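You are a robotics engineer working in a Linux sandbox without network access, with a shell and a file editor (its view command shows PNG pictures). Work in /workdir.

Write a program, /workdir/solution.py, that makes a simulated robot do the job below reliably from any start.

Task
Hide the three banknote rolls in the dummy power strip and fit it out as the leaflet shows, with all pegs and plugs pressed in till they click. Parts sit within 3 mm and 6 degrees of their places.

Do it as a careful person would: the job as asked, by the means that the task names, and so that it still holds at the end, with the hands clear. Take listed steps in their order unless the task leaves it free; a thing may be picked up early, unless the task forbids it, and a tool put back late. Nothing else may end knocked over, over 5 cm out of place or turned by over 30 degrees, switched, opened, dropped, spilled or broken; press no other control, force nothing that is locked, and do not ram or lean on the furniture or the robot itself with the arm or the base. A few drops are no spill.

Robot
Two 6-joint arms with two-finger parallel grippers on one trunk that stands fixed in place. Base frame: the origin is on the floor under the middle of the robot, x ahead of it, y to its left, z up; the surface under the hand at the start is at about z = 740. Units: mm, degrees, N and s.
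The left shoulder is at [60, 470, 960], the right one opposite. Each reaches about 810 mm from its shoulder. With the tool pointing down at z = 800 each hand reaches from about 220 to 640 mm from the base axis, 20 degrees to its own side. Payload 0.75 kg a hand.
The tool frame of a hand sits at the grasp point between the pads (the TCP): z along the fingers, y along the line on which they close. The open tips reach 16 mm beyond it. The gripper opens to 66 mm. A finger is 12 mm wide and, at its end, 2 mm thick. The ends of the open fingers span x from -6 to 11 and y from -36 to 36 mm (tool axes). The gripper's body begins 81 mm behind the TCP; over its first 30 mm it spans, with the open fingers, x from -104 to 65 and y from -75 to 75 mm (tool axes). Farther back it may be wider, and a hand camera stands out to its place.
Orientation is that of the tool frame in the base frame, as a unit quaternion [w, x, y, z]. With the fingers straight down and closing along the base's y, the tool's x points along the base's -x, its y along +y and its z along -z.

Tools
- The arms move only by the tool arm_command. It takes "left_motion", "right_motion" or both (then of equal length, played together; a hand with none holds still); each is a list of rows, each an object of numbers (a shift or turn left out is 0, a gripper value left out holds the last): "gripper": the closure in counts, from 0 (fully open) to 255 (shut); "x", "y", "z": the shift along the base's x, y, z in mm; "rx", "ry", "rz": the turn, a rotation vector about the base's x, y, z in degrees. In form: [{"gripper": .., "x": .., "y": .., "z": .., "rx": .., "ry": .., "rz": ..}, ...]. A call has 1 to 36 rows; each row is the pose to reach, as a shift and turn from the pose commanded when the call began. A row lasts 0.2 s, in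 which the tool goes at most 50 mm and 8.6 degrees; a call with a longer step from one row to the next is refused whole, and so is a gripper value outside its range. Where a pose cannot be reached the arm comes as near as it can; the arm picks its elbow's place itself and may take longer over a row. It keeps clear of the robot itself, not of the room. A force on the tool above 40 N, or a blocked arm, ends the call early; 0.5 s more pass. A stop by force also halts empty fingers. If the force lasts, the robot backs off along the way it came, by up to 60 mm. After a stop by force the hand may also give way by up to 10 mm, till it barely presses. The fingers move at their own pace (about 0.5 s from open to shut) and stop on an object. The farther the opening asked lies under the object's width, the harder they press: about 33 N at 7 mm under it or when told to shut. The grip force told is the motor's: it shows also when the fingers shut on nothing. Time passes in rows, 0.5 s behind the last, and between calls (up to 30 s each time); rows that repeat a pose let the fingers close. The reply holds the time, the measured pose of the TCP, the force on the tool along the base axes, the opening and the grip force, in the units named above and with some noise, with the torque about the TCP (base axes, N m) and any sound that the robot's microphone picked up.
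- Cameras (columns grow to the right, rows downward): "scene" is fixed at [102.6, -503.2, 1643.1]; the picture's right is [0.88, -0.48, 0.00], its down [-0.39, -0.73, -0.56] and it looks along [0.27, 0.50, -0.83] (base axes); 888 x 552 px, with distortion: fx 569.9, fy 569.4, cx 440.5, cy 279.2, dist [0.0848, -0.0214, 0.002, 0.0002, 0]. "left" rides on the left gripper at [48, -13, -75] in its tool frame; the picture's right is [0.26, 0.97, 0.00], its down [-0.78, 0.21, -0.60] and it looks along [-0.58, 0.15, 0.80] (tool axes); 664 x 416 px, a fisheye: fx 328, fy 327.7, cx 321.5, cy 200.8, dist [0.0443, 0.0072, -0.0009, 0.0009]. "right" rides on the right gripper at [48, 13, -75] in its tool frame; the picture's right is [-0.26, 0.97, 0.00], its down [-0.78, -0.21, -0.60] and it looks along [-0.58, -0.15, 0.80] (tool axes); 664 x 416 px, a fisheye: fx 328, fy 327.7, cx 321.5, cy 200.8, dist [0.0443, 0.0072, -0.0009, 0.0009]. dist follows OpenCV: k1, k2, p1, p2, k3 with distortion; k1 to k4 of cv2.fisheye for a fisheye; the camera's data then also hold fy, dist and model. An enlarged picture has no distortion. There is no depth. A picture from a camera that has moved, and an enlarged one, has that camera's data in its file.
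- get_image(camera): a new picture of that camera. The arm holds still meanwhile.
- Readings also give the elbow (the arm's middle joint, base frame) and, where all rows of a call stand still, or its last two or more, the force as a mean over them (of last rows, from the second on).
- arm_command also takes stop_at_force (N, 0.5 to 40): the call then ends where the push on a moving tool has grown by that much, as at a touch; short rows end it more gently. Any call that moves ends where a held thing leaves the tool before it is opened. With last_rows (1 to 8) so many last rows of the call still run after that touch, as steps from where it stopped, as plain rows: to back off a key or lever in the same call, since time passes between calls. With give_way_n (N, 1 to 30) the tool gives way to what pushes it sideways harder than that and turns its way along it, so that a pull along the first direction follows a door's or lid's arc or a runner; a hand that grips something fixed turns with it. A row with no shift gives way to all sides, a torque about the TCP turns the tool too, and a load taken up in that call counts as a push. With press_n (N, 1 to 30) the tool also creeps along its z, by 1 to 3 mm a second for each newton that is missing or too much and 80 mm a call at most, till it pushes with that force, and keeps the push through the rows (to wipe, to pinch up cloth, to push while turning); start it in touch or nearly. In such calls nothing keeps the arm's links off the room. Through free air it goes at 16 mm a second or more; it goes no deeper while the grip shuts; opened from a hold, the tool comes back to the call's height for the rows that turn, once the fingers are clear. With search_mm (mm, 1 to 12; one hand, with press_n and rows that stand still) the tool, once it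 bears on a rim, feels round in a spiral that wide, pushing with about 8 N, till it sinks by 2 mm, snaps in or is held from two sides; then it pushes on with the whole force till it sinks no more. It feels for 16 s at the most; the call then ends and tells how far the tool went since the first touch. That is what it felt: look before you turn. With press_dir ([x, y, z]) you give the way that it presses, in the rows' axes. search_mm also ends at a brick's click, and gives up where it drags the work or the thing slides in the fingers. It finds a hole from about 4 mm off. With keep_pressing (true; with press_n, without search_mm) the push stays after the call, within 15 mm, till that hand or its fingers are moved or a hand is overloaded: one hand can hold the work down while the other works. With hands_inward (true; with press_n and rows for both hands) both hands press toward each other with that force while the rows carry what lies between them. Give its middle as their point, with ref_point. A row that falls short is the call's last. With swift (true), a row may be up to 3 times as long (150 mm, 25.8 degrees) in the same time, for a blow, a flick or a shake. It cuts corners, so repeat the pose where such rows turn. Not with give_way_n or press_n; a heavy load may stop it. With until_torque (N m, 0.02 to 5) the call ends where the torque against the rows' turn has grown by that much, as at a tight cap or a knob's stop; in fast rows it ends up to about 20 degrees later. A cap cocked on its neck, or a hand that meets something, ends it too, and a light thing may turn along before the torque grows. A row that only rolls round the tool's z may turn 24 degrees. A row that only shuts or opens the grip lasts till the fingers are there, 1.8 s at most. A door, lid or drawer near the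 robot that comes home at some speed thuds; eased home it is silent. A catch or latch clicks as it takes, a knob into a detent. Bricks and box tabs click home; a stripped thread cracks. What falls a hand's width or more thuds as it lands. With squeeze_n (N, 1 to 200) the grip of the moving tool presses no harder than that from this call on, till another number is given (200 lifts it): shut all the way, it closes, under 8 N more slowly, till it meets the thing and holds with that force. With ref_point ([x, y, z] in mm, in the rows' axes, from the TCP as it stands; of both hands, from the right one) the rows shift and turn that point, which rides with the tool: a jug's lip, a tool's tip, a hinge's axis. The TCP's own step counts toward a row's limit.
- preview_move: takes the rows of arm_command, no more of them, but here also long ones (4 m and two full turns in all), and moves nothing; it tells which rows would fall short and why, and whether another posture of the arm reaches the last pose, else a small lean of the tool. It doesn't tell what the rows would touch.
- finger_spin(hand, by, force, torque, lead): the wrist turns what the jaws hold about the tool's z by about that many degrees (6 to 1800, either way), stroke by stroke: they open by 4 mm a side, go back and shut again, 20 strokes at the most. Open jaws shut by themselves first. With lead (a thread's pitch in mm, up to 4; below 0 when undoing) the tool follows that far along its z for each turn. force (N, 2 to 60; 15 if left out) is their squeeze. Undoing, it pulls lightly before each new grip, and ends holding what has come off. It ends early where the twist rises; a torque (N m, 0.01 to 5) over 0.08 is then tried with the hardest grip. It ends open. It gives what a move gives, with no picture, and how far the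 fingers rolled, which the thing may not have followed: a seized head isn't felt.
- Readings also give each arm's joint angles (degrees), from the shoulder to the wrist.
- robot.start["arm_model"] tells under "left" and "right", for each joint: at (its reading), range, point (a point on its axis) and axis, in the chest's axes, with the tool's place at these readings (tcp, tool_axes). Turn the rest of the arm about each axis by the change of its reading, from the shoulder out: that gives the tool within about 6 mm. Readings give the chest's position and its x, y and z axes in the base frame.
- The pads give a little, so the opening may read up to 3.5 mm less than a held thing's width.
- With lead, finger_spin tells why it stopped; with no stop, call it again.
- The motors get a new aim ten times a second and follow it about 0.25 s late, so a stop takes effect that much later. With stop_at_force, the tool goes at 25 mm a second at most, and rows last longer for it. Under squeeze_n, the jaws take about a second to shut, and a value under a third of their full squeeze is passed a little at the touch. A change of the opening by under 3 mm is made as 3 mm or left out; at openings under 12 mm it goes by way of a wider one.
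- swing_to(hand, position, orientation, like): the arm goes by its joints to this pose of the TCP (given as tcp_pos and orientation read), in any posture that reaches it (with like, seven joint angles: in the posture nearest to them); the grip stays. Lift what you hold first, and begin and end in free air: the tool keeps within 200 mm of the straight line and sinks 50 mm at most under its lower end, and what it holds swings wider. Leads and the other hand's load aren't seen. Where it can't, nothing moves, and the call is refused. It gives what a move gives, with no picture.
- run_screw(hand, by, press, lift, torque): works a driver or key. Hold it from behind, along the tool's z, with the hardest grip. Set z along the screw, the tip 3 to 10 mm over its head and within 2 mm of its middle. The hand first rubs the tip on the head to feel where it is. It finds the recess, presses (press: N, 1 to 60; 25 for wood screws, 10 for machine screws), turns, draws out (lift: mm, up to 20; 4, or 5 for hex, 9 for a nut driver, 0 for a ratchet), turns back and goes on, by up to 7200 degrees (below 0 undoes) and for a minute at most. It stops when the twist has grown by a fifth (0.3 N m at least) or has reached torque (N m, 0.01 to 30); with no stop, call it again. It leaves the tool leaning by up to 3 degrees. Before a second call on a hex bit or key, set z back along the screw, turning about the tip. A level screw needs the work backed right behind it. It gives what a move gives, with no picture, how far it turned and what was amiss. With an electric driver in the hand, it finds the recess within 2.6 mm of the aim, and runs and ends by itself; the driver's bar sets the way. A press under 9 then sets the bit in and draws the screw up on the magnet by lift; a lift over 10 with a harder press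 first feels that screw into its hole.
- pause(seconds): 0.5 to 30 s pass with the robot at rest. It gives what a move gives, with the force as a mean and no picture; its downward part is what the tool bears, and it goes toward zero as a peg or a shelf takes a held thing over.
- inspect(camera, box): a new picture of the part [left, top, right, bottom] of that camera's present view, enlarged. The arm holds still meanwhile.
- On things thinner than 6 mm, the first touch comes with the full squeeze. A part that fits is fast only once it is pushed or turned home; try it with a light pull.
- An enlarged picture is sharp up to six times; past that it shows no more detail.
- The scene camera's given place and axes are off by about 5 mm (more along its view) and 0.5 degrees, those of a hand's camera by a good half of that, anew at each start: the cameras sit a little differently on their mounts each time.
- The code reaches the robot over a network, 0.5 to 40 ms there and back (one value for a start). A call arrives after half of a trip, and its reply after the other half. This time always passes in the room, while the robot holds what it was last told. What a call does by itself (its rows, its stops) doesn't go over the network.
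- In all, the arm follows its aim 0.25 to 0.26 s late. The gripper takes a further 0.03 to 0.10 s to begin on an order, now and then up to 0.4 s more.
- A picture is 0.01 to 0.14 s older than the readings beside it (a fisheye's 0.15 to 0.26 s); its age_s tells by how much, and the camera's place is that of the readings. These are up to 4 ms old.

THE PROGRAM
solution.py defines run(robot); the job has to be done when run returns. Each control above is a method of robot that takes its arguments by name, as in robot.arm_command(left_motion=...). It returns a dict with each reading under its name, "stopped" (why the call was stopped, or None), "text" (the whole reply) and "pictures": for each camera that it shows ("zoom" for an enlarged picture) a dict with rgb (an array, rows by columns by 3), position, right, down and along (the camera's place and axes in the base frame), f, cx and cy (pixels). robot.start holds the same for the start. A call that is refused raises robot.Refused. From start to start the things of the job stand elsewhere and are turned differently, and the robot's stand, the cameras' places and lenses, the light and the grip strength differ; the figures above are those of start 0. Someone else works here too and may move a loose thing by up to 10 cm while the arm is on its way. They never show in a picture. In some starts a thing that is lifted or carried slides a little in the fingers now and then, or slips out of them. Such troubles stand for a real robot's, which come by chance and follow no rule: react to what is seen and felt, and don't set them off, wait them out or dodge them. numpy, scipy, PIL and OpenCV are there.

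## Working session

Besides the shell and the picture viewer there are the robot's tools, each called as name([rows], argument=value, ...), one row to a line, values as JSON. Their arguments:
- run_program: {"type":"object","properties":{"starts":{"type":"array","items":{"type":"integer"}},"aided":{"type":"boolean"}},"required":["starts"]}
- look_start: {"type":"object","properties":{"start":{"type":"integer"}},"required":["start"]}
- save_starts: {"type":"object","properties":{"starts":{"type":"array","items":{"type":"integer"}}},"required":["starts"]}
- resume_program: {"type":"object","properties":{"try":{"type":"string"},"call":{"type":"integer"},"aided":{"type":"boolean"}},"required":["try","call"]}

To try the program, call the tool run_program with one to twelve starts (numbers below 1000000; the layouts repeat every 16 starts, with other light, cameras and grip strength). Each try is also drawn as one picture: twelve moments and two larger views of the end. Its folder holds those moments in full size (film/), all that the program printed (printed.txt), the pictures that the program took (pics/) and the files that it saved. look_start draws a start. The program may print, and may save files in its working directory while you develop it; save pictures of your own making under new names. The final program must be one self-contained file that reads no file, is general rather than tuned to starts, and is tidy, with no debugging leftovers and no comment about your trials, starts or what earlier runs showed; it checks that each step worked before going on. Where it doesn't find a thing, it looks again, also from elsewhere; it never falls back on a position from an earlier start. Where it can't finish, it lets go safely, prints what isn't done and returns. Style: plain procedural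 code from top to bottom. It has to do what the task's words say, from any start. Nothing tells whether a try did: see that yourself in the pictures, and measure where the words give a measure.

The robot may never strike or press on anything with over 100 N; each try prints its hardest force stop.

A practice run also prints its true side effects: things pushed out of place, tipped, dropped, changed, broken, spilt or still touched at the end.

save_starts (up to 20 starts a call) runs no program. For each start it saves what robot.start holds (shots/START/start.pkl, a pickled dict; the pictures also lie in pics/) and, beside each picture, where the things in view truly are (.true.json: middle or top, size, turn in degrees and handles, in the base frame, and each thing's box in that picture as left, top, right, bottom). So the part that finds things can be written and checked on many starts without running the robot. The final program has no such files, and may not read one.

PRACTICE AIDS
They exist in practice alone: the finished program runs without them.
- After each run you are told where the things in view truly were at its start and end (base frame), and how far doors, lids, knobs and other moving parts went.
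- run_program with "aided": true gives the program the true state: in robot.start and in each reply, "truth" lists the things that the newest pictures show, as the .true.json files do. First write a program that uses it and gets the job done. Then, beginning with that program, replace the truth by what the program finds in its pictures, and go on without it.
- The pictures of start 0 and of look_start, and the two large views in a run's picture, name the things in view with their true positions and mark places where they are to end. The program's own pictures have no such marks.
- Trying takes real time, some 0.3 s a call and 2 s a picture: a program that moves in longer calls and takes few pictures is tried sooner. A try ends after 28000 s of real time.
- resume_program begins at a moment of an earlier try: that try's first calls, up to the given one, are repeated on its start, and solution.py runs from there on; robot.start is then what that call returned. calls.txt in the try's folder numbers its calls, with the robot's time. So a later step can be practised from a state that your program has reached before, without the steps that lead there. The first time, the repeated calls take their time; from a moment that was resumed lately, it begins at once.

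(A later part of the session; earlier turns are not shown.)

```bash
cd /workdir; wc -l src/*; cat src/a_*.py src/b_*.py
```

```text
   207 src/a_geometry.py
   255 src/b_parts.py
   217 src/c_vision.py
    85 src/d_kinematics.py
   302 src/e_arms.py
   160 src/f_look.py
   143 src/g_space.py
   385 src/h_find.py
   209 src/i_plan.py
   332 src/j_handle.py
   208 src/k_job.py
  2503 total
"""Hide three banknote rolls in a dummy power strip and fit it out as its leaflet shows.

Models of the board and of the parts are fitted to the cameras' pictures. That finds the parts, corrects the arms'
readings and shows how each part sits in the fingers. Each part is then taken, felt into its seat, pressed till it
clicks where it has to, and checked by eye before the next step begins.
"""
import itertools

import cv2
import numpy as np
from scipy.spatial import ConvexHull
from scipy.spatial.transform import Rotation

# ---------------------------------------------------------------- frames
# Lengths are in mm and angles in degrees. A pose is a 4 x 4 matrix; a step is a shift and a rotation vector.

EX, EY, EZ = np.eye(3)
RANDOM = np.random.default_rng(1)


def frame(rot=np.eye(3), pos=(0, 0, 0)):
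    pose = np.eye(4)
    pose[:3, :3] = rot
    pose[:3, 3] = pos
    return pose


def shift(*pos):
    return frame(pos=np.hstack(pos))


def turn(axis, degrees):
    return frame(cv2.Rodrigues(np.radians(degrees) * np.asarray(axis, float))[0])


def inverse(pose):
    rot = pose[:3, :3].T
    return frame(rot, -rot @ pose[:3, 3])


def apply(pose, points):
    return np.asarray(points, float) @ pose[:3, :3].T + pose[:3, 3]


def length(vectors):
    return np.sqrt(np.sum(np.square(vectors), -1))


def unit(vectors):
    return vectors / np.maximum(length(vectors), 1e-9)[..., None]


def motion(pivot, step):
    """The rigid motion that turns about the pivot and then shifts."""
    return shift(pivot + step[:3]) @ turn(step[3:], 1) @ shift(-pivot)


def nudged(pose, step):
    return motion(pose[:3, 3], step) @ pose


def step_between(start, end):
    rot = Rotation.from_matrix(end[:3, :3] @ start[:3, :3].T)
    return np.r_[end[:3, 3] - start[:3, 3], rot.as_rotvec(degrees=True)]


def distance(a, b):
    """How far two poses are apart, in mm and in degrees."""
    return length(step_between(a, b).reshape(2, 3))


def spread(*sigmas):
    """A step's covariance from six standard deviations, or from one for its shift and one for its turn."""
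    return np.diag(np.repeat(sigmas, 6 // len(sigmas)) ** 2.0)


# ---------------------------------------------------------------- shapes
# A shape has convex solids, which hide and collide, and samples of its edges, of its turned outlines
# and of its coloured faces, which are compared with pictures. A body is a shape with a pose.

# Mean and spread of log(red / green), log(blue / green) and log(brightness), each less that of the board.
TINTS = {'board': (0, -0.01, -0.05, 0.03, 0.06, 0.35), 'wood': (0.05, -0.22, 0.15, 0.04, 0.09, 0.5),
         'grey': (-0.17, 0.15, 0.42, 0.03, 0.06, 0.28), 'white': (-0.13, 0.08, 0.7, 0.03, 0.08, 0.27),
         'black': (-0.15, 0.14, -0.5, 0.05, 0.07, 0.3), 'red': (0.8, -0.02, -0.15, 0.2, 0.1, 0.3),
         'yellow': (0.05, -0.95, 0.15, 0.07, 0.2, 0.3), 'green': (-0.74, -0.3, -0.1, 0.13, 0.08, 0.3),
         'blue': (-0.6, 0.61, 0, 0.08, 0.09, 0.25), 'note': (-0.39, 0.37, 0.35, 0.09, 0.09, 0.27),
         'pink': (0.22, 0.23, 0.38, 0.06, 0.07, 0.28), 'teal': (-0.82, 0.17, 0.12, 0.17, 0.07, 0.33),
         'purple': (0.18, 0.62, -0.12, 0.06, 0.15, 0.3)}
COLOURS = list(TINTS)
RIM, FOOT, HOLE = (90, 0), (-90, 0), (90, 90)


def new_shape():
    return {'corners': [], 'planes': [], 'edges': [], 'outlines': [], 'faces': []}


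def finished(shape):
    sizes = {'corners': (24, 3), 'planes': (14, 4), 'edges': (14,), 'outlines': (7,), 'faces': (8,)}
    return {key: np.array(shape[key], float).reshape((-1,) + size) for key, size in sizes.items()}


def fractions(span, pitch):
    count = max(1, int(span / pitch + 0.43))
    return (np.arange(count) + 0.5) / count


def grid(*axes):
    return np.array(list(itertools.product(*axes)), float)


def add_solid(shape, corners):
    planes = ConvexHull(corners).equations
    repeated = np.tril(planes[:, :3] @ planes[:, :3].T > 0.99999, -1).any(1)
    shape['corners'].append(np.resize(corners, (24, 3)))
    shape['planes'].append(np.resize(planes[~repeated], (14, 4)))


def add_block(shape, low, high):
    add_solid(shape, grid(*zip(low, high)))


def add_edge(shape, start, end, normal_a, normal_b, radius=0.0, pitch=2.5):
    """A straight edge between two faces, rounded with the radius."""
    start, end = np.array(start, float), np.array(end, float)
    span = length(end - start)
    for t in fractions(span, pitch):
        shape['edges'].append(np.r_[start + t * (end - start), (end - start) / span, normal_a, normal_b, radius, pitch])


def add_patch(shape, low, high, normal, colour, pitch=4.0):
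    for point in grid(*[a + (b - a) * fractions(abs(b - a), pitch) for a, b in zip(low, high)]):
        shape['faces'].append(np.r_[point, normal, COLOURS.index(colour), pitch ** 2])


def add_box_edges(shape, low, high, radius=0.0, pitch=2.5, without=None):
    """A box's edges; `without` is the z side (-1 or 1) whose edges do not show."""
    middle, half, axes = np.add(low, high) / 2, np.subtract(high, low) / 2 - radius, np.eye(3)
    for along, sign_a, sign_b in itertools.product(range(3), (-1, 1), (-1, 1)):
        a, b = sign_a * axes[(along + 1) % 3], sign_b * axes[(along + 2) % 3]
        if a[2] + b[2] != without:
            centre, reach = middle + (a + b) * half, axes[along] * half
            add_edge(shape, centre - reach, centre + reach, a, b, radius, pitch)


def add_box(shape, low, high, colour, radius=0.0, pitch=2.5, without=None):
    add_block(shape, np.add(low, 0.3 * radius), np.subtract(high, 0.3 * radius))
    add_box_edges(shape, low, high, radius, pitch, without)
    middle, half = np.add(low, high) / 2, np.subtract(high, low) / 2
    for normal in np.vstack([np.eye(3), -np.eye(3)]):
        if normal[2] != without:
            centre, reach = middle + normal * half, (1 - np.abs(normal)) * (half - radius / 2)
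            add_patch(shape, centre - reach, centre + reach, normal, colour, 2 * pitch)


def add_opening(shape, x, y, half_x, half_y, z, pitch=3.0):
    """The rim of a rectangular pocket in a level face."""
    for side in (-1, 1):
        add_edge(shape, (x + side * half_x, y - half_y, z), (x + side * half_x, y + half_y, z), EZ, -side * EX, 0, pitch)
        add_edge(shape, (x - half_x, y + side * half_y, z), (x + half_x, y + side * half_y, z), EZ, -side * EY, 0, pitch)


def add_ring(shape, x, y, z, radius, slants=RIM, pitch=2.0, rounding=0.0, weight=1):
    """A level ring where two faces meet, whose normals rise by the slants; in a comparison it counts as often as its weight."""
    for angle in 2 * np.pi * fractions(2 * np.pi * radius, pitch):
        radial = np.array([np.cos(angle), np.sin(angle), 0])
        a, b = (np.cos(slant) * radial + np.sin(slant) * EZ for slant in np.radians(slants))
        centre = (x, y, z) + radius * radial - rounding * (a + b) / (1 + a @ b)
        shape['edges'].append(np.r_[centre, np.cross(EZ, radial), a, b, rounding, weight * pitch])


def add_turned(shape, x, y, profile, colour, pitch=2.0):
    """A surface of revolution about an upright axis, from (z, radius) pairs going upward."""
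    for (z0, r0), (z1, r1) in zip(profile, profile[1:]):
        span = np.hypot(z1 - z0, r1 - r0)
        out, up = (z1 - z0) / span, (r0 - r1) / span
        add_solid(shape, np.array([(x + r * np.cos(a), y + r * np.sin(a), z)
                                   for z, r in ((z0, r0), (z1, r1)) for a in np.arange(12) * np.pi / 6]))
        for t in fractions(span, pitch):
            shape['outlines'].append([x, y, z0 + t * (z1 - z0), r0 + t * (r1 - r0), out, up, pitch])
        for t in fractions(span, 2 * pitch):
            radius = r0 + t * (r1 - r0)
            angles = 2 * np.pi * fractions(max(2 * np.pi * radius, 16 * pitch), 2 * pitch)
            for c, s in zip(np.cos(angles), np.sin(angles)):
                shape['faces'].append([x + radius * c, y + radius * s, z0 + t * (z1 - z0), out * c, out * s, up,
                                       COLOURS.index(colour), 4 * np.pi * radius * pitch / len(angles)])


def solids_of(bodies):
    """The corners and the planes of all solids of the bodies."""
    return (np.concatenate([apply(pose, shape['corners']) for shape, pose in bodies]),
            np.concatenate([shape['planes'] @ inverse(pose) for shape, pose in bodies]))


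def hidden(points, eye, bodies):
    """Which points have a solid between them and the eye."""
    corners, planes = solids_of(bodies)
    centres = corners.mean(1)
    radii = length(corners - centres[:, None]).max(1)
    ways = points - eye
    along = unit(ways) @ (centres - eye).T
    i, j = np.nonzero((length(centres - eye) ** 2 - along ** 2 < radii ** 2) & (along - radii < length(ways)[:, None]))
    slopes = (planes[j, :, :3] @ ways[i, :, None])[..., 0] + 1e-9
    crossings = -(planes @ np.r_[eye, 1])[j] / slopes
    first, last = np.where(slopes < 0, crossings, 0).max(1), np.where(slopes > 0, crossings, 1).min(1)
    blocked = np.zeros(len(points), bool)
    blocked[i[np.maximum(first, 0) < np.minimum(last, 1)]] = True
    return blocked


# ---------------------------------------------------------------- the things of the job
# All places are given in the board's frame, which lies on the board's surface under the middle of the
# strip's base, with y along the strip toward its dark end.

PITCH = 54.0
PEG_HOLE = 148.1
BASE_TOP = 30.0
TABLE = -8.0
PLUG_HOLDERS = [(x, y) for x in (30, -65) for y in (-240, -325)]
PEG_HOLDERS = [(-170, -240), (-170, -300)]
STICK_HOLDER = (-170, -365, 13)
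ROLL_HOLDERS = [(x, 245) for x in (40, -20, -80)]
ROLL_CRADLES = [(0, 82), (0, 0), (0, -82)]


def add_cradle(shape, x, y, floor, colour):
    for end in (-1, 1):
        for centre, half in (((0, 35), (5.7, 1.2)), ((-13.2, 21.6), (1.2, 1.2)), ((13.2, 21.6), (1.2, 1.2))):
            middle = np.array([x + centre[0], y + end * centre[1]])
            add_box(shape, np.r_[middle - half, floor], np.r_[middle + half, floor + 11], colour, 0, 3, without=-1)


def board_shape():
    shape = new_shape()
    add_block(shape, (-234.5, -419.4, TABLE), (84.2, 419.4, 0))
    add_box_edges(shape, (-234.5, -419.4, TABLE), (84.2, 419.4, 0), 0, 6, without=-1)
    add_opening(shape, -75.1, 0, 154.2, 414.3, 0, 6)
    add_patch(shape, (-222, -407, 0), (72, 407, 0), EZ, 'board', 20)
    add_box_edges(shape, (-29, -162, 0), (29, 162, BASE_TOP), 0, 4, without=-1)
    add_opening(shape, 0, 0, 26.6, 134.2, BASE_TOP, 4)
    add_block(shape, (-29, -162, 0), (29, 162, 4))
    for side in (-1, 1):
        add_block(shape, (26.6 * side, -162, 0), (29 * side, 162, BASE_TOP))
        add_block(shape, (-29, 134.2 * side, 0), (29, 162 * side, BASE_TOP))
        add_ring(shape, 0, PEG_HOLE * side, BASE_TOP, 3.4, HOLE)
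        add_edge(shape, (29 * side, -138, 0), (29 * side, 138, 0), side * EX, -EZ, 0, 4)
    for x, y in PLUG_HOLDERS:
        add_box(shape, (x - 13, y - 18, 0), (x + 13, y + 18, 20), 'wood', 0.4, 4)
        for side in (-1, 1):
            add_ring(shape, x, y + 9.5 * side, 20, 3, HOLE)
    for x, y in PEG_HOLDERS:
        add_box(shape, (x - 11, y - 11, 0), (x + 11, y + 11, 35), 'wood', 0.4, 4)
        add_ring(shape, x, y, 35, 3.8, HOLE)
    for holder, cradle in zip(ROLL_HOLDERS, ROLL_CRADLES):
        add_cradle(shape, *holder, 0, 'wood')
        add_cradle(shape, *cradle, 4, 'white')
    x, y, z = STICK_HOLDER
    add_box(shape, (x - 9, y - 13, 0), (x + 9, y + 13, z), 'wood', 0.4, 4)
    return finished(shape)


def add_grid(shape, half, bottom, top, colour):
    """The rails, ribs and pierced ends round a row of five square openings."""
    borders = [-162] + [k * PITCH + side * half for k in range(-2, 3) for side in (-1, 1)] + [162]
    for y0, y1 in zip(borders[::2], borders[1::2]):
        add_block(shape, (-29, y0, bottom), (29, y1, top))
        add_patch(shape, (-24, y0 + 2, top), (24, y1 - 2, top), EZ, colour, 10)
    for k in range(-2, 3):
        add_opening(shape, 0, k * PITCH, half, half, top, 4)
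    for side in (-1, 1):
        add_block(shape, (side * half, -162, bottom), (side * 29, 162, top))
        add_patch(shape, (side * half, -160, top), (side * 29, 160, top), EZ, colour, 10)
        add_ring(shape, 0, side * PEG_HOLE, top, 3.7, HOLE)


def deck_shape():
    shape = new_shape()
    add_box_edges(shape, (-29, -162, 4.3), (29, 162, 16), 0, 4)
    add_block(shape, (-26, -133, 0), (26, 133, 5))
    add_block(shape, (-29, -162, 5), (29, 162, 9.6))
    add_grid(shape, 21.6, 9.6, 16, 'grey')
    return finished(shape)


def face_frame_shape():
    shape = new_shape()
    add_box_edges(shape, (-29, -162, 0), (29, 162, 12), 0, 4)
    add_grid(shape, 19.2, 0, 12, 'white')
    return finished(shape)


def insert_shape(colour):
    shape = new_shape()
    add_box(shape, (-21, -21, 0), (21, 21, 6), colour, 0.5)
    add_box(shape, (-18.5, -18.5, 6), (18.5, 18.5, 23.5), colour, 0.3, without=-1)
    if colour == 'black':
        add_box(shape, (-12, -8, 22.5), (12, 8, 28), 'red', 1, without=-1)
    else:
        for side in (-1, 1):
            add_ring(shape, 0, 9.5 * side, 23.5, 2.55, HOLE, pitch=0.8, weight=2.5)
    return finished(shape)


def roll_shape():
    shape = new_shape()
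    add_turned(shape, 0, 0, [(-32.3, 10), (-31.3, 11), (31.3, 11), (32.3, 10)], 'note')
    for side in (-1, 1):
        add_ring(shape, 0, 0, 32.2 * side, 10.4, (90 * side, 0))
    return finished(shape)


def peg_shape():
    shape = new_shape()
    add_turned(shape, 0, 0, [(-34.1, 1), (-30.7, 2.9), (0, 2.9)], 'black', 1.5)
    add_turned(shape, 0, 0, [(0, 9), (9.1, 9), (11, 7.5)], 'black', 1.5)
    add_ring(shape, 0, 0, -34.1, 1, FOOT, pitch=1)
    add_ring(shape, 0, 0, -31.9, 2.9, FOOT, pitch=1, rounding=1.6)
    add_ring(shape, 0, 0, 0, 8.9, FOOT)
    add_ring(shape, 0, 0, 10, 9, rounding=1.6)
    add_ring(shape, 0, 0, 11, 7.5)
    add_patch(shape, (-5, -5, 11), (5, 5, 11), EZ, 'black')
    return finished(shape)


def plug_shape(name):
    shape = new_shape()
    for side in (-1, 1):
        add_turned(shape, 0, 9.5 * side, [(-19, 0.8), (-17, 2), (0, 2)], 'grey', 1.5)
        add_ring(shape, 0, 9.5 * side, -19, 0.8, FOOT, pitch=1)
    if name == 'charger':
        add_box(shape, (-13, -18, 0), (13, 18, 42), 'white', 0.7)
        add_opening(shape, 0, 0, 2.75, 6.4, 42, 1.5)
    elif name == 'adaptor':
        add_box(shape, (-16, -21, 0), (16, 21, 48), 'black', 3)
    elif name == 'repeller':
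        add_box(shape, (-19.7, -19.7, 0), (19.7, 19.7, 29.7), 'teal', 4)
    else:
        add_turned(shape, 0, 0, [(0, 20), (18, 20)], 'pink')
        add_turned(shape, 0, 0, [(18, 19), (30, 18.6), (37.7, 14.3), (41.8, 6.5)], 'white')
        add_ring(shape, 0, 0, 0, 20, FOOT)
        add_ring(shape, 0, 0, 18, 20, pitch=4)
        add_ring(shape, 0, 0, 18.1, 18.9, HOLE, 1.6)
        for z, radius, slants in ((30, 18.6, (2, 29)), (37.7, 14.3, (29, 62)), (41.8, 6.5, (62, 90))):
            add_ring(shape, 0, 0, z, radius, slants, rounding=1.6)
        add_patch(shape, (-13, -13, 0), (13, 13, 0), -EZ, 'pink', 6)
        add_patch(shape, (-5, -5, 41.8), (5, 5, 41.8), EZ, 'white')
    return finished(shape)


def stick_shape():
    shape = new_shape()
    add_box(shape, (-2.25, -6, -11), (2.25, 6, 0), 'grey', 0, 1.5, without=1)
    add_box(shape, (-4.5, -8.5, 0), (4.5, 8.5, 22), 'purple', 1, 2)
    add_box(shape, (-4.5, -8.5, 22), (4.5, 8.5, 46), 'white', 2.5, 2)
    return finished(shape)


def leaflet_shape():
    shape = new_shape()
    add_block(shape, (0, -210, 0), (3, 210, 297))
    add_box_edges(shape, (0, -210, 0), (3, 210, 297), 0, 8)
    return finished(shape)


def block_shape(*blocks):
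    shape = new_shape()
    for low, high in blocks:
        add_block(shape, low, high)
    return finished(shape)


def finger_shape(side):
    """A finger in the tool's frame, with its inner face at y = 0."""
    sections = [(16, -0.8, 9.4, 0, 2.5), (-10, -11, 15, 2, 16.5), (-40, -22, 23, 5, 27), (-66, -26, 26, 5, 28)]
    shape = new_shape()
    for pair in zip(sections, sections[1:]):
        add_solid(shape, np.vstack([grid((x0, x1), (side * y0, side * y1), [z]) for z, x0, x1, y0, y1 in pair]))
    return finished(shape)


def finger_lines(width):
    """The edges of the fingers that their own camera sees as outlines."""
    shape = new_shape()
    for side in (-1, 1):
        for start, end, outward in (((8.3, 0, 16), (0.4, 0, 16), (0, -1, 0)), ((9.7, 3.3, 14), (14.7, 12.6, -10), (1, 1, 0)),
                                    ((-1.3, 0.2, 14), (-16.8, 4.5, -29), (0, -1, 0))):
            start, end = (np.add(point, (0, width / 2, 0)) * (1, side, 1) for point in (start, end))
            sight = unit(start - (48, 0, -75))
            normal = unit(np.cross(end - start, sight))
            normal *= np.sign(normal @ np.multiply(outward, (1, side, 1)))
            add_edge(shape, start, end, unit(normal - sight), unit(normal + sight), 0, 1.5)
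    return finished(shape)


BOARD = (board_shape(), frame())
LEAFLET = leaflet_shape()
STAND = block_shape(((-240, -595, 790), (174, 595, 835)), ((-260, -70, 835), (-110, 70, 1600)))
WALL = block_shape(((-800, 630, TABLE), (500, 700, 900)))
BASE = block_shape(((-31, -164, 0), (31, 164, BASE_TOP + 1)))
PINCH = np.array([4.3, 0, 12])
FINGERS = {side: finger_shape(side) for side in (-1, 1)}
PALM = block_shape(((-38, -75, -104), (31, 75, -66)), ((-114, -36, -133), (-30, 36, -93)),
                   ((-30, -30, -225), (30, 30, -104)))
LENS = block_shape(((31, -25, -112), (67, 25, -69)))
LINK = block_shape(((-30, -32, -40), (330, 32, 40)))


def new_part(name, shape, colours, rests, sites, folds, seat, under, depth, drop=0.0, clicks=False, homes=()):
    """Rests are (tilt, roll) pairs, sites are (height, line of the jaws, width, extra depth) and folds count its symmetry.

    The seat is its final pose, in the frame of the part under it or else in the board's. It goes in by the depth
    and may be let go of from as high as the drop. Homes are poses in which it is worth looking for first.
    """
    faces = shape['faces']
    middle = np.average(faces[:, :3], 0, faces[:, 7]) * EZ
    points = np.vstack([shape['corners'].reshape(-1, 3), faces[:, :3]])
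    rests = [turn(EY, tilt) @ turn(EZ, roll) @ shift(-middle) for tilt, roll in rests]
    return {'name': name, 'shape': shape, 'colours': [COLOURS.index(colour) for colour in colours], 'middle': middle,
            'points': points[ConvexHull(points).vertices], 'radius': length(points - middle).max(),
            'rests': [shift(0, 0, -apply(rest, points)[:, 2].min()) @ rest for rest in rests], 'sites': sites,
            'twins': np.array([turn(EZ, 360 * k / folds) for k in range(folds)]), 'seat': seat, 'under': under,
            'depth': depth, 'drop': drop, 'clicks': clicks, 'homes': list(homes),
            'round': name == 'night light', 'square': name.endswith(('switch', 'socket', 'repeller')),
            'pose': None, 'last': None, 'via': None, 'doubt': None,
            'seated': False, 'pressed': 0, 'clicked': 0, 'setbacks': 0}


def box_sites(heights, across_x, across_y, tall=None):
    """Sites across the sides at these heights, and from end to end where the height is given."""
    ends = [(tall / 2, EZ, tall, 0), (tall / 2, -EZ, tall, 0)] if tall else []
    return [(z, line, width, 0) for z in heights for line, width in ((EX, across_x), (EY, across_y))] + ends


def new_parts():
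    parts, lying = [], [(90, 0), (90, 90)]
    for k, (cradle, holder) in enumerate(zip(ROLL_CRADLES, ROLL_HOLDERS)):
        parts.append(new_part('roll %d' % (k + 1), roll_shape(), ['note'], [(90, 0), (0, 0)],
                              [(z, EY, 22, 0) for z in (0, 10, -10, 20, -20)], 36, shift(cradle, 15) @ turn(EX, 90), None, 11, 18,
                              homes=[shift(holder, 11) @ turn(EX, 90)]))
    parts.append(new_part('deck', deck_shape(), ['grey'], [(0, 0)], [], 2, shift(0, 0, BASE_TOP - 4.3), None, 4.3,
                          homes=[shift(-93, 0, 0)]))
    for k, colour in enumerate(('black', 'red', 'yellow', 'green', 'blue')):
        parts.append(new_part(colour + ' socket' if k else 'switch', insert_shape(colour), [colour] + ['red'] * (k == 0),
                              [(0, 0), (180, 0), (98, 0), (98, 90)], box_sites([17, 20], 37, 37) + box_sites([4], 42, 42, 23.5), 2,
                              shift(0, (2 - k) * PITCH, 9.6), 'deck', 6.4, 2))
    parts.append(new_part('frame', face_frame_shape(), ['white'], [(0, 0)], [], 2, shift(0, 0, 16), 'deck', 17.1,
                          homes=[shift(-185, 0, 0)]))
    peg_sites = [(5.5, EY, 18, 0), (7, EY, 18, 0), (5.5, EY, 18, 2.5), (-10, EY, 5.8, 3.2), (-22, EY, 5.8, 3.2), (-22, EY, 5.8, 1)]
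    for side, name in ((1, 'left peg'), (-1, 'right peg')):
        parts.append(new_part(name, peg_shape(), ['black'], [(90, 0), (78, 0), (180, 0)], peg_sites, 36,
                              shift(0, side * PEG_HOLE, 12), 'frame', 34.1, 1, True, [shift(holder, 35) for holder in PEG_HOLDERS]))
    round_sites = [(z, turn(EZ, heading)[:3, 0], width, 0) for z, width in ((10, 40), (23, 38)) for heading in range(0, 180, 15)]
    for name, colour, rests, sites, socket in (
            ('charger', 'white', lying + [(180, 0)], box_sites([12, 23, 33], 26, 36, 42), 'red'),
            ('adaptor', 'black', lying + [(180, 0)], box_sites([14, 27, 38], 32, 42, 48), 'yellow'),
            ('night light', 'pink', [(93, roll) for roll in range(0, 180, 30)] + [(45, 0), (61, 90)], round_sites, 'green'),
            ('repeller', 'teal', lying + [(180, 0), (45, 0), (61, 90)], box_sites([12, 20], 40, 40), 'blue')):
        parts.append(new_part(name, plug_shape(name), [colour], rests, sites, 2, shift(0, 0, 23.5), socket + ' socket', 19, 1,
                              True, [shift(holder, 20) for holder in PLUG_HOLDERS]))
    stick_sites = box_sites([10, 18, 27, 36], 9, 17) + [(z, EY, 17, -3.5) for z in (10, 18, 27)]
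    parts.append(new_part('stick', stick_shape(), ['purple'], lying, stick_sites, 2, shift(0, 0, 42), 'charger', 11, 1, True,
                          [shift(STICK_HOLDER)]))
    return {part['name']: part for part in parts}
```

```bash
cd /workdir/dev; cat t23.py; cat f.sh; ./f.sh 030_start28 1095 1250 | cut -c1-200 | head -120
```

```text
from lib import *
def say(*a): pass
for run,call in (('039_start105',713),('039_start105',1180),('030_start28',1104),('039_start12',0),('039_start25',0),('039_start14',0),('039_start8',0)):
    T=trace(run); rs=[r for r in T if r['call']>=call and r.get('name')=='repeller']; r=rs[0]; full(r)
    part=PARTS['repeller']; part['setbacks']=0; print(run,r['call'],[n for n,p in PARTS.items() if p['seated']][-4:])
    for k in range(5):
        t=time.time(); plan=choose_grasp(part)
        if plan is None: print('  none'); break
        (h,g),=plan['grasps'].items()
        ARM[h].update(load=part,grip=inverse(g),width=plan['width']-1)
        place=choose_place(part,True); ARM[h]['load']=None
        print('  ',h,round(plan['cost'],2),plan['width'],(part['pose']@g)[:3,2],'->','seat' if place['seat'] else place['pose'][:3,[1,2,3]].T.ravel(),round(time.time()-t,1))
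        if place['seat']: break
        part['pose']=place['pose']@place['twin']
#!/bin/bash
# f.sh RUN FROMCALL TOCALL : sections whose checkpoint call is in range
awk -v a="$2" -v b="$3" '/^=== /{n=substr($2,2)+0} n>=a&&n<b' /workdir/runs/$1/log.txt | grep -v "  over\|  width \|   found${X:+\\|$X}" | sed 's/innov.*//; s/trim.*//; s/  */ /g' | cut -c1-${W:-150}
=== #1102 repeller clock 2138.2 cpu 282.56
repeller 0 2138.2
 close repeller 0.67 1.0
 close repeller 0.98 0.98
 off seat [ -80.97 -170.25 -38.74 71.09 65.86 66.02] 0
 plan 4.69 8 30 [('right', ([ 0.05, 0.64, -0.77]))] [ -81.47 -278.03 20.06]
 there repeller 0.98 0.91
 there repeller 0.92 0.93
 #1118 arm_command stopped in row 2 (right hand): the force on the tool passed its limit at 43 N (the readings are from after the stop); the commanded
 miss 8.3 [([ -5.48, 0.26, -17. , -1.38, 0.87, 0.54])]
 SETBACK the fingers did not get round it
repeller 1 2179.4
 close repeller 0.87 1.0
 off seat [ -77.25 -169.6 -38.05 69.01 65.55 67.32] 0
 plan 4.95 8 30 [('right', ([ 0.06, 0.7 , -0.71]))] [ -77.75 -277.38 20.75]
 there repeller 0.93 0.72
 there repeller 0.89 0.85
 #1130 arm_command stopped in row 2 (right hand): the force on the tool passed its limit at 42 N (the readings are from after the stop); the commanded
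 miss 7.73 [([ -5.65, -0.85, -12.34, -2.34, 2.07, 1.82])]
 SETBACK the fingers did not get round it
repeller 2 2199.7
 close repeller 0.88 0.93
 off seat [ -57.41 -171.15 -38.97 73.83 61.64 62.48] 0
 plan 1.91 4 40 [('right', ([-0.7 , 0.13, -0.71]))] [ -57.91 -278.93 19.83]
 there repeller 0.63 0.9
 there repeller 1.0 0.93
 miss 0.38 [([ 0.33, -0.07, 0.04, -0.11, -0.2 , 0.3 ])]
 widths [39.1] 40
 grip right 0.91 0.91 [-0.5 0.33 -0.33 -0.84 -1.08 -0.34] 
 place True 8 0.0 0.6
 grip right 0.93 0.93 [-0.1 -0.02 0.09 -0.12 -0.33 -0.02] 
 grip right 0.95 0.95 [-0.05 -0.04 0.06 0.03 -0.19 0.04] 
 grip right 0.93 0.93 [-0.05 -0.05 0.06 0.04 -0.11 0.03] 
 settle 0 [[0.26 0.2 0.63]] [-0.21 -0.21]
 grip right 0.9 0.9 [ 0.06 0.03 0.11 -0.09 0.11 -0.1 ] 
 push 0.0 read [ 1.56 -2.28 8.47 -0.02 0.27 0.3 ] off [1.12 0.99 8.64] [-0.16 -0.02 -0.25] 
 push 4.0 read [ 8.18 6.16 3.37 0.09 -0.15 -0.08] off [-0.08 0.3 7.6 ] [ 0.02 -0.2 0.12] 
 push 8.0 read [-4.51 -0.88 11.06 0.15 -0.06 -0.01] off [ 0.14 -0.09 6.59] [ 0.06 -0.03 0.01] 
 push 12.0 read [ 2.96 2.85 14.11 0.41 0.26 0.21] off [0.03 0.2 6.24] [ 0.03 0.02 -0.09] 
 push 15.0 read [-1.32 2.42 15.78 0.33 -0.22 -0.37] off [-0.08 0.36 4.8 ] [-0.31 -0.35 -0.06] 
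 #1178 arm_command None ['heard: snap']
 push 18.0 read [-1.81 3.6 19.23 0.09 -0.28 -0.12] off [-0.38 0.13 2.95] [-0.22 -0.12 -0.03] 
 there repeller 0.94 0.92
 off seat [ 0.42 -0.24 -0.6 -0.35 0.23 0.02] 1
 check charger 0.9 0.7
 check night light 0.93 0.8
 check repeller 0.81 0.92
=== #1220 adaptor clock 2370.2 cpu 299.67
adaptor 0 2370.2
 close adaptor 0.92 1.0
 off seat [114.31 4.66 -47.84 -89.51 8.01 -8.24] 0
 SETBACK there is no way to take it
adaptor 1 2385.5
 close adaptor 0.95 1.0
 off seat [113.19 2.31 -46.52 -90.23 9.15 -8.88] 0
 SETBACK there is no way to take it
adaptor 2 2393.4
 close adaptor 0.83 1.0
 off seat [113.44 2.98 -45.95 -90.42 7.98 -7.74] 0
 plan 5.6 4 38 [('left', ([ 0.15, -0.53, -0.84]))] [113.85 3.32 13.47]
 there adaptor 0.96 0.68
 there adaptor 0.97 0.77
 miss 1.05 [([ 0.87, -0.32, 0.95, -0.34, -0.16, 0.24])]
 widths [31.7] 38
 grip left 0.92 0.92 [-3.12 -4.03 0.47 -9.29 -0.07 11.67] 
 place False 8 0.0 3.08
 grip left 0.89 0.89 [-0.25 0.04 0.24 -0.2 -0.42 0.26] 
 grip left 0.88 0.88 [-0.13 -0.01 0.13 -0.03 -0.11 0.13] 
 grip left 0.87 0.87 [-0.15 0.03 0.06 -0.06 -0.1 0.03] 
adaptor 3 2457.1
 close adaptor 0.92 1.0
 off seat [-111.06 -81.74 -38.43 -80.63 -47.41 46.96] 0
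 plan 1.57 8 32 [('right', ([ 0.75, -0.42, -0.5 ]))] [-110.65 -81.4 20.99]
 there adaptor 0.42 1.06
 there adaptor 0.74 0.86
 miss 0.32 [([ 0.38, 0.08, 0.48, -0.63, 0.55, -0.04])]
 widths [31.1] 32
 grip right 0.97 0.97 [-0.37 0.09 -0.17 -0.16 0.76 -0.25] 
 place True 8 0.0 0.36
 grip right 0.98 0.98 [-0.47 -0.02 -0.19 0.02 -0.74 -0.09] 
 grip right 0.96 0.96 [-0.29 -0.06 -0.14 0.05 -0.45 0.02] 
 grip right 0.98 0.98 [-0.2 -0.05 -0.05 0.02 -0.29 0.01] 
 settle 0 [[0.02 0.11 0.14]] [-0.19 -0.23]
 grip right 0.95 0.95 [-0.15 -0.06 -0.05 0.02 -0.2 0.01] 
 push 0.0 read [11.7 8.06 9.47 -0.3 0.33 0.2 ] off [1.07 1.6 4.12] [ 1.32 -1.68 -0.63] 
 push 4.0 read [-13.23 -10.18 7.31 0.39 -0.31 -0.19] off [0.7 1.48 4.85] [ 0.28 -0.11 -0.41] 
 push 8.0 read [ 5.78 6.63 11. 0.41 -0.2 -0.24] off [0.24 1.22 5.1 ] [ 0.18 0. -0.16] 
 push 12.0 read [ 6.39 8.14 9.97 0.76 -0.51 -0.35] off [-0.96 -1.54 4.97] [-0.31 -0.04 0.36] 
 #1310 arm_command None ['heard: snap']
 push 15.0 read [-2.79 -2.74 18.7 0.2 0.25 0.09] off [-0.5 -1. 1.58] [-0.24 0.12 -0.07] 
 there adaptor 1.0 1.02
 off seat [-0.16 -0.84 -1.46 1.34 -0.18 -0.09] 1
 check charger 0.87 0.76
 check adaptor 0.93 0.81
 check night light 0.93 0.68
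 check repeller 0.78 0.9
```

```bash
cd /workdir; cat src/i_*.py src/k_*.py
```

```text
# ---------------------------------------------------------------- choosing grasps
# A grasp is the tool's pose in the part's frame. Where no one grasp serves both to take a part and to seat it,
# the part is put down on the way, turned or within the other hand's reach, and taken anew.

ROOMS = (0, 2, 4, 8)
ROOM_COSTS = np.array([1.6, 0.7, 0.25, 0, np.inf])
RELAY_COST = 1.5


def grasps_of(part, skews=((0, 0),)):
    """The grasps (by kind and by the part's look-alike turns), their widths and their costs.

    A skew turns the jaws off the faces, about the tool's x and z.
    """
    if skews not in part:
        found = []
        for (height, line, width, bite), angle in itertools.product(part['sites'], range(0, 360, 5 if len(skews) == 1 else 10)):
            sideways = unit(np.cross(line, EX if line[2] else EZ))
            grasp = frame(np.c_[sideways, line, np.cross(sideways, line)], height * EZ) @ turn(EY, angle) @ shift(0, 0, bite)
            points = apply(grasp @ shift(-PINCH), gripper_points(width + 3))
            points = points[length(points - part['middle']) < part['radius']]
            if not np.any(np.all(part['shape']['planes'] @ np.c_[points, np.ones(len(points))].T < 0, 1)):
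                for about_x, about_z in skews:
                    skew = np.radians(np.hypot(about_x, about_z))
                    found.append((part['twins'] @ grasp @ turn(EX, about_x) @ turn(EZ, about_z) @ shift(-PINCH),
                                  round(width + (width * 0.4 + 6) * skew),
                                  abs(height - part['middle'][2]) / 60 + abs(line[2]) + 6 * skew - bite / 10))
        part[skews] = [np.array(column) for column in zip(*found)]
    return part[skews]


def room_maps(*but):
    heights = height_map(*but)
    return [widened(heights, room) for room in ROOMS]


def tool_costs(hand, tools, widths, maps, rough=False, drop=0.0, slack=0):
    """For tool poses and the widths held: their costs, the room round the fingers and the height needed above them.

    With a drop, the tool may stay that much higher.
    """
    costs, grades, lifts = np.full(tools.shape[:-2], np.inf), np.full(tools.shape[:-2], -1), np.zeros(tools.shape[:-2])
    upright = (tools[..., 2, 2] < -0.35) & (np.abs(tools[..., 2, 1]) < 0.6 + slack / 60)
    costs[upright] = strain(hand, tools[upright], slack) + 1.2 * (1 + tools[upright][:, 2, 2]) + 3 * tools[upright][:, 2, 1] ** 2
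    for width in np.unique(widths):
        points, chosen = gripper_points(width + 4, rough), np.isfinite(costs) & (widths == width)
        for grade, heights in enumerate(maps):
            lift = np.zeros(costs.shape)
            lift[chosen] = np.maximum(0, 1.2 - slack / 4 - headroom(heights, tools[chosen], points))
            chosen &= lift <= drop
            better = chosen & (ROOM_COSTS[grade] + 0.2 * lift < ROOM_COSTS[grades] + 0.2 * lifts)
            grades[better], lifts[better] = grade, lift[better]
    return costs + ROOM_COSTS[grades] + 0.2 * lifts, np.take(ROOMS, grades), lifts


def seat_pose(part):
    """Where the part belongs, going by the true pose of the part under it once that is seated."""
    under = PARTS.get(part['under'])
    return part['seat'] if under is None else (under['pose'] if under['seated'] else seat_pose(under)) @ part['seat']


def seat_costs(part, hand, grasps, widths, maps, slack=0):
    tools = seat_pose(part) @ grasps
    costs, rooms, lifts = tool_costs(hand, tools, widths, maps, drop=part['drop'], slack=slack)
    sight = unit(tools[..., :3, :3] @ (ARM[hand]['camera'][:3, 3] - PINCH))
    tip_hidden = np.maximum(0, sight[..., 2] - 0.9) * part['name'].endswith('peg')
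    return costs + 0.8 * (1 - sight[..., 2]) + 15 * tip_hidden, rooms, lifts


def free_spots(part, heights):
    """A few places on the board where there is room for the part."""
    points = grid(np.arange(-200, 60, 10), np.arange(-380, 381, 10), [0])
    free = cv2.distanceTransform((heights == 0).astype(np.uint8), cv2.DIST_L2, 5)[map_cells(points)] * CELL
    costs = length(points[:, :2] - ROBOT['stand'][:2, 3] - (380, 0)) - 3 * np.minimum(free, 55)
    costs[free < min(part['radius'] + 4, free.max())] = np.inf
    spots = []
    while len(spots) < 6 and np.isfinite(costs.min()):
        spots.append(points[np.argmin(costs)])
        costs[length(points - spots[-1]) < 75] = np.inf
    return spots


def relay_poses(part, heights):
    """Poses in which the part can be put down on the way; a roll is laid in a pocket of the deck."""
    if part['name'].startswith('roll') and PARTS['deck']['pose'] is not None:
        return np.array([PARTS['deck']['pose'] @ shift(0, y, 16) @ turn(EZ, yaw) @ part['rests'][0]
                         for y in range(-135, 136, 54) for yaw in range(0, 360, 180)])
    rests = [rest for rest in part['rests'] if min(abs(rest[2, 2]), 1 - abs(rest[2, 2])) < 0.15]
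    return np.array([shift(spot) @ turn(EZ, yaw) @ rest
                     for spot in free_spots(part, heights) for rest in rests for yaw in range(0, 360, 30)])


def relay_plan(part, maps):
    """The relay poses, the cost of going on from each, and each hand's cost of going on with each kind of grasp."""
    grasps, widths, own = grasps_of(part)
    to_seat = {hand: np.min([seat_costs(part, hand, grasps, widths[:, None], maps, slack)[0] + 2 * slack for slack in (0, 2)], (0, 2))
               for hand in HANDS}
    relays = relay_poses(part, maps[0]).astype(np.float32)
    grasps = grasps.astype(np.float32)
    there = {hand: np.concatenate([tool_costs(hand, some[:, None, None] @ grasps, widths[:, None], maps[2:3], True)[0].min(-1)
                                   for some in np.array_split(relays, 6)]) - ROOM_COSTS[0] for hand in HANDS}
    holding = to_seat
    for _ in range(3):
        onward = RELAY_COST + np.min([there[hand] + own + holding[hand] for hand in HANDS], (0, 2))
        holding = {hand: np.minimum(to_seat[hand], np.min(there[hand] + onward[:, None], 0, initial=np.inf)) for hand in HANDS}
    return relays, onward, holding


def choose_grasp(part, due=True):
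    """The grasp (by hand), the width and the finger room with which to take the part; None if there is no way.

    Where the part lies badly, the arm may go nearer its bounds, the jaws may be skew or the fingers may brush what is beside it.
    """
    maps = room_maps(part)
    holding = relay_plan(part, maps)[2]
    if due and np.isinf(list(holding.values())).all():
        return None
    skews = tuple((x, z) for x in (0, 14, -14) for z in (0, 13, -13, 25, -25) if abs(x) + abs(z) < 30)
    for slack, skew, brush in ((0, False, 0), (4, False, 0), (4, True, 0), (4, False, min(12, 4 * part['setbacks']))):
        grasps, widths, own = grasps_of(part, skews) if skew else grasps_of(part)
        to_take = [tool_costs(hand, part['pose'] @ grasps, widths[:, None] - brush, maps, slack=slack) for hand in HANDS]
        totals = np.array([costs + brush + (own + (0 if skew else np.minimum(holding[hand], 50)))[:, None]
                           for hand, (costs, _, _) in zip(HANDS, to_take)])
        totals += part['setbacks'] * RANDOM.uniform(0, 0.4, totals.shape)
        k, kind, twin = np.unravel_index(np.argmin(totals), totals.shape)
        if totals.min() < 50:
            return {'grasps': {HANDS[k]: grasps[kind, twin]}, 'width': widths[kind], 'room': to_take[k][1][kind, twin] - brush,
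                    'skew': skew, 'cost': totals.min()}
    return None


def choose_ends(part):
    """The grasps with which both hands carry a long part near its ends, to its seat or via a better place; None if there is no way."""
    maps, width, height = room_maps(part), np.array(58.0), part['points'][:, 2].max() - 3.5
    relays = [shift(spot) for spot in grid(range(-185, -79, 35), range(-80, 81, 40), [0])
              if headroom(maps[3], shift(spot), grid(range(-30, 31, 6), range(-162, 163, 6), [1])) > 0]
    choices = grid((108, 135, 153), range(0, -56, -5), (90, -90))
    grasps, costs = {}, {}
    for hand, side in SIDE.items():
        grasps[hand] = np.array([shift(0, side * y, height) @ turn(EX, side * lean) @ turn(EZ, yaw) @ DOWNWARD @ shift(-PINCH)
                                 for y, lean, yaw in choices])
        own = 0.02 * np.maximum(0, 190 - side * (grasps[hand] @ (0, 0, -120, 1))[:, 1]) + 0.4 * (choices[:, 0] > 140)
        to_seat = np.min([seat_costs(part, hand, grasps[hand], width, maps, slack)[0] + 2 * slack for slack in (0, 2)], 0)
        there = [tool_costs(hand, relay @ grasps[hand], width, maps)[0] for relay in relays]
        onward = [to_seat] + [some + np.min(own + some + to_seat) for some in there]
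        costs[hand] = own + tool_costs(hand, part['pose'] @ grasps[hand], width, maps, slack=4)[0] + np.array(onward)
    totals = sum(costs[hand].min(1) for hand in HANDS)
    k = np.argmin(totals)
    if totals[k] == np.inf:
        return None
    part['via'] = ([None] + relays)[k]
    return {'grasps': {hand: grasps[hand][np.argmin(costs[hand][k])] for hand in HANDS}, 'width': 58, 'room': 8, 'skew': False}


def any_place(part, hand, heights):
    """A free place to which the held part can be lowered, however it sits in the fingers."""
    tools = np.array([shift(spot) @ turn(EZ, yaw) @ turn(EY, tilt) @ DOWNWARD
                      for spot in free_spots(part, heights) for yaw in range(0, 360, 30) for tilt in range(-45, 46, 15)])
    tools[:, 2, 3] += 1.5 - headroom(heights, tools, hand_points(hand))
    poses = tools @ ARM[hand]['grip']
    pose = poses[np.argmin(strain(hand, tools) + (poses @ np.r_[part['middle'], 1])[:, 2] / 5)]
    return {'pose': pose, 'seat': False, 'twin': frame(), 'room': 8, 'lift': 0}


def choose_place(part, due):
    """Where to put the held part: its pose, whether that is its seat, the finger room and the height to let go from."""
    if not part['sites']:
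        direct = part['via'] is None
        return {'pose': part['last'] if direct else part['via'], 'seat': due and direct, 'twin': frame(), 'room': 8, 'lift': 0}
    hand, maps = holders(part)[0], room_maps()
    grasps, width = part['twins'] @ inverse(ARM[hand]['grip']), np.array(ARM[hand]['width'] + 1)
    relays, onward, _ = relay_plan(part, maps)
    seat = seat_costs(part, hand, grasps, width, maps, 4)
    relay = tool_costs(hand, relays[:, None] @ grasps, width, maps, drop=6, slack=4)
    costs, rooms, lifts = (np.vstack([a, b]) for a, b in zip(seat, relay))
    costs[0] += 0 if due else np.inf
    costs[1:] += np.minimum(onward, 50)[:, None] + 0.5 * relay[2]
    k, twin = np.unravel_index(np.argmin(costs), costs.shape)
    if costs.min() == np.inf:
        return any_place(part, hand, maps[2])
    return {'pose': relays[k - 1], 'seat': k == 0, 'twin': part['twins'][twin], 'room': rooms[k, twin], 'lift': lifts[k, twin]}


def cost_after(part, earlier):
    """The cost of taking and seating the part once the earlier parts are in their seats."""
    if part['pose'] is None or part['seated']:
        return 0
    poses = [other['pose'] for other in earlier]
    for other in earlier:
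        other['pose'] = other['pose'] if other['seated'] else seat_pose(other)
    plan = choose_grasp(part)
    for other, pose in zip(earlier, poses):
        other['pose'] = pose
    return 100 if plan is None else plan['cost']


def best_order(row):
    """The order in which the parts of a row of seats are least in each other's way."""
    if len(row) < 4:
        return row
    costs, totals = {}, {}
    for order in itertools.permutations(range(len(row))):
        keys = [(k, tuple(j for j in (k - 1, k + 1) if j in order[:n])) for n, k in enumerate(order)]
        for k, beside in set(keys) - set(costs):
            costs[k, beside] = cost_after(row[k], [row[j] for j in beside])
        totals[order] = sum(costs[key] for key in keys)
    return [row[k] for k in min(totals, key=totals.get)]


# ---------------------------------------------------------------- the job

STEPS = (('roll 1', 'roll 2', 'roll 3'), ('deck',), ('switch', 'red socket', 'yellow socket', 'green socket', 'blue socket'),
         ('frame',), ('left peg', 'right peg'), ('charger', 'adaptor', 'night light', 'repeller'), ('stick',))
PATIENCE = 5000


def off_seat(part, pose):
    """The step from the part's seat to the pose."""
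    return step_between(seat_pose(part), nearest_twin(part, pose, seat_pose(part)))


def in_mouth(part, pose):
    """Whether the part stands in its seat at this pose, if not yet all the way down."""
    off = off_seat(part, pose)
    return length(off[:2]) < 6 and off[2] < part['depth'] - 2 and length(off[3:]) < 25


def judge_seat(part):
    """Mark the part as seated if it is seen down in its seat and, where it has to click, has done so or will not."""
    off = off_seat(part, part['pose'])
    say('   off seat', off, part['pressed'])
    if part['clicks']:
        home = in_mouth(part, part['pose']) and (part['clicked'] and off[2] < 4 or part['pressed'] >= 6 and off[2] < 1.5)
    else:
        home = length(off[:2]) < 3.5 and off[2] < 2.2 and length(off[3:5]) < 4 and abs(off[5]) < 12
    if home:
        part['pose'] = part['last'] = nudged(seat_pose(part), np.clip(off, -0.6, 0.6) * (1, 1, 0, 0, 0, 1) * bool(part['sites']))
        part.update(seated=True, doubt=spread(0.5, 0.5, 0.2, 0.2, 0.2, 0.8 if part['sites'] else 0.15))


def give_up_hold(part):
    """Lower the hands that still grip the part as far as there is room, and open them."""
    hands, heights = holders(part), height_map()
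    goals = {hand: shift(0, 0, 2 - max(2, headroom(heights, tool_pose(hand), hand_points(hand)))) @ tool_pose(hand)
             for hand in hands if ARM[hand]['width'] > 2.5}
    try:
        if goals:
            straight(goals, pace=0.4)
    except Setback as setback:
        print('lowering %s: %s' % (part['name'], setback))
    part['pose'] = tool_pose(hands[0]) @ ARM[hands[0]]['grip']
    for hand in hands:
        ARM[hand]['load'] = None
    set_width(hands, 66)
    lose(part)


def back_off():
    """After a setback, take stock of what the hands hold and lift them clear."""
    call('arm_command', **{hand + '_motion': [{}] * 4 for hand in HANDS})
    for hand in HANDS:
        if ARM[hand]['load'] is not None and ARM[hand]['width'] < 2.5:
            give_up_hold(ARM[hand]['load'])
    low = [hand for hand in HANDS if tool_pose(hand)[2, 3] < 150]
    if low:
        straight({hand: drawn_back(tool_pose(hand), 30) for hand in low}, pace=0.5)


def attempt(label, action, *arguments):
    """Carry out the action; after a setback, report it and back off. Returns the action's result, or None."""
    try:
        return action(*arguments)
    except Setback as setback:
        say('   SETBACK', setback)
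        print('%s: %s' % (label, setback))
        ROBOT['setbacks'] += 1
    for _ in range(3):
        try:
            return back_off()
        except Setback as setback:
            say('   SETBACK in back off', setback)
            print('backing off: %s' % setback)
    return None


def make_room(part):
    """Move away a loose part that keeps the hands from this one or from its seat, if there is such a part."""
    choose = choose_grasp if part['sites'] else choose_ends

    def gap(other):
        return min(distance(other['pose'], pose)[0] for pose in (part['pose'], seat_pose(part)))

    near = [other for other in placed_parts(part) if other['sites'] and not other['seated'] and gap(other) < 135 + part['radius']]
    for other in sorted(near, key=gap):
        pose, other['pose'] = other['pose'], None
        helps = choose(part) is not None
        other['pose'] = pose
        if helps and choose_grasp(other, False) is not None:
            work_on(other, False)
            return


def advance(part, due):
    """One round of work on the part: find it, then take it and put it down or press it home. Returns whether that is all."""
    ROBOT['work'] = part
    if not holders(part):
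        if not locate(part):
            raise Setback('it is not to be seen')
        if due:
            judge_seat(part)
        if part['seated']:
            return True
        if part['clicks'] and due and in_mouth(part, part['pose']):
            watch(part, [press_home(part)])
            judge_seat(part)
            return part['seated']
        plan = choose_grasp(part, due) if part['sites'] else choose_ends(part)
        if plan is None:
            if due:
                make_room(part)
            raise Setback('there is no way to take it')
        say('   plan', plan.get('cost'), plan['room'], plan['width'], [(h, (part['pose'] @ g)[:3, 2]) for h, g in plan['grasps'].items()], part['pose'][:3, 3])
        take(part, plan)
    hands = holders(part)
    if put(part, due):
        watch(part, hands)
        judge_seat(part)
    return part['seated'] or not due


def set_down(part):
    """Empty the hands that hold the part."""
    for action, arguments in [(put, (part, False))] * 3 + [(give_up_hold, (part,))]:
        if holders(part):
            attempt(part['name'], action, *arguments)


def work_on(part, due=True):
    """Bring the part to its seat, or only to a better place if it is not due yet. The hands end empty."""
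    checkpoint(part['name'])
    for k in range(9):
        say(part['name'], k, ROBOT['clock'])
        setbacks = ROBOT['setbacks']
        if ROBOT['clock'] > PATIENCE or attempt(part['name'], advance, part, due):
            break
        part['setbacks'] += ROBOT['setbacks'] > setbacks
        if k % 3 == 2:
            set_down(part)
            if part['pose'] is None:
                break
    set_down(part)


def clear_the_way():
    """Move the pegs and plugs that would be out of the hands' reach once the strip is built up."""
    built = [PARTS[name] for step in STEPS[1:5] for name in step]
    for part in (PARTS[name] for step in STEPS[4:6] for name in step):
        if cost_after(part, [other for other in built if other is not part]) >= 100 > cost_after(part, []):
            work_on(part, False)


def inspect_step(parts):
    """Look along the strip once more, and unmark the parts that are not in their seats any longer."""
    views = [look_from(*viewpoint(hand, np.array([0, SIDE[hand] * 70, 50.0]), 150)[1:]) for hand in HANDS]
    for part in (part for part in parts if part['seated']):
        _, seen, quality = rating(part, part['pose'], views, screens_for(part))
        say('   check', part['name'], seen, quality)
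        if quality < (0.4 if part['clicked'] else 0.6) and seen > 0.15:
            part.update(seated=False, doubt=LEANING)


def build():
    """Take the leaflet's steps in their order. A step that has not worked is taken up again after a new survey."""
    failures, steps = 0, [[PARTS[name] for name in step] for step in STEPS]
    attempt('survey', survey)
    while failures < 7 and ROBOT['clock'] < PATIENCE and not all(part['seated'] for part in PARTS.values()):
        k, parts = next((k, parts) for k, parts in enumerate(steps) if not all(part['seated'] for part in parts))
        if STEPS[k] == ('deck',):
            clear_the_way()
        for part in best_order(parts):
            if not part['seated']:
                work_on(part)
            if part['pose'] is None and failures < 2:
                break
        left_open = not parts[0]['sites'] and not parts[0]['seated']
        attempt('check', inspect_step, steps[k - 1] if left_open else parts)
        if not all(part['seated'] for part in parts):
            failures += 1
            attempt('survey', survey)


def begin(robot):
    """Learn the arms and their cameras, and find the board. Returns whether it is found."""
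    ROBOT.update(api=robot, work=None, setbacks=0)
    PARTS.update(new_parts())
    learn_arms(robot.start)
    find_board(robot.start['pictures']['scene'])
    for hand in HANDS:
        calibrate_camera(hand, robot.start['pictures'][hand])
    if not any(find_board(call('get_image', camera='scene')['pictures']['scene']) for _ in range(3)):
        return False
    for hand in HANDS:
        look_from(*viewpoint(hand, np.array([-30, SIDE[hand] * 110, 15.0]), 150)[1:])
    return True


def run(robot):
    if attempt('start', begin, robot):
        build()
    else:
        print('The power strip was not found.')
    for hand in HANDS:
        attempt('parking', park, hand)
    undone = [name for name, part in PARTS.items() if not part['seated'] or part['clicks'] and not part['clicked']]
    print('Not done: %s.' % ', '.join(undone) if undone else 'The rolls are hidden and the power strip is fitted out.')
```

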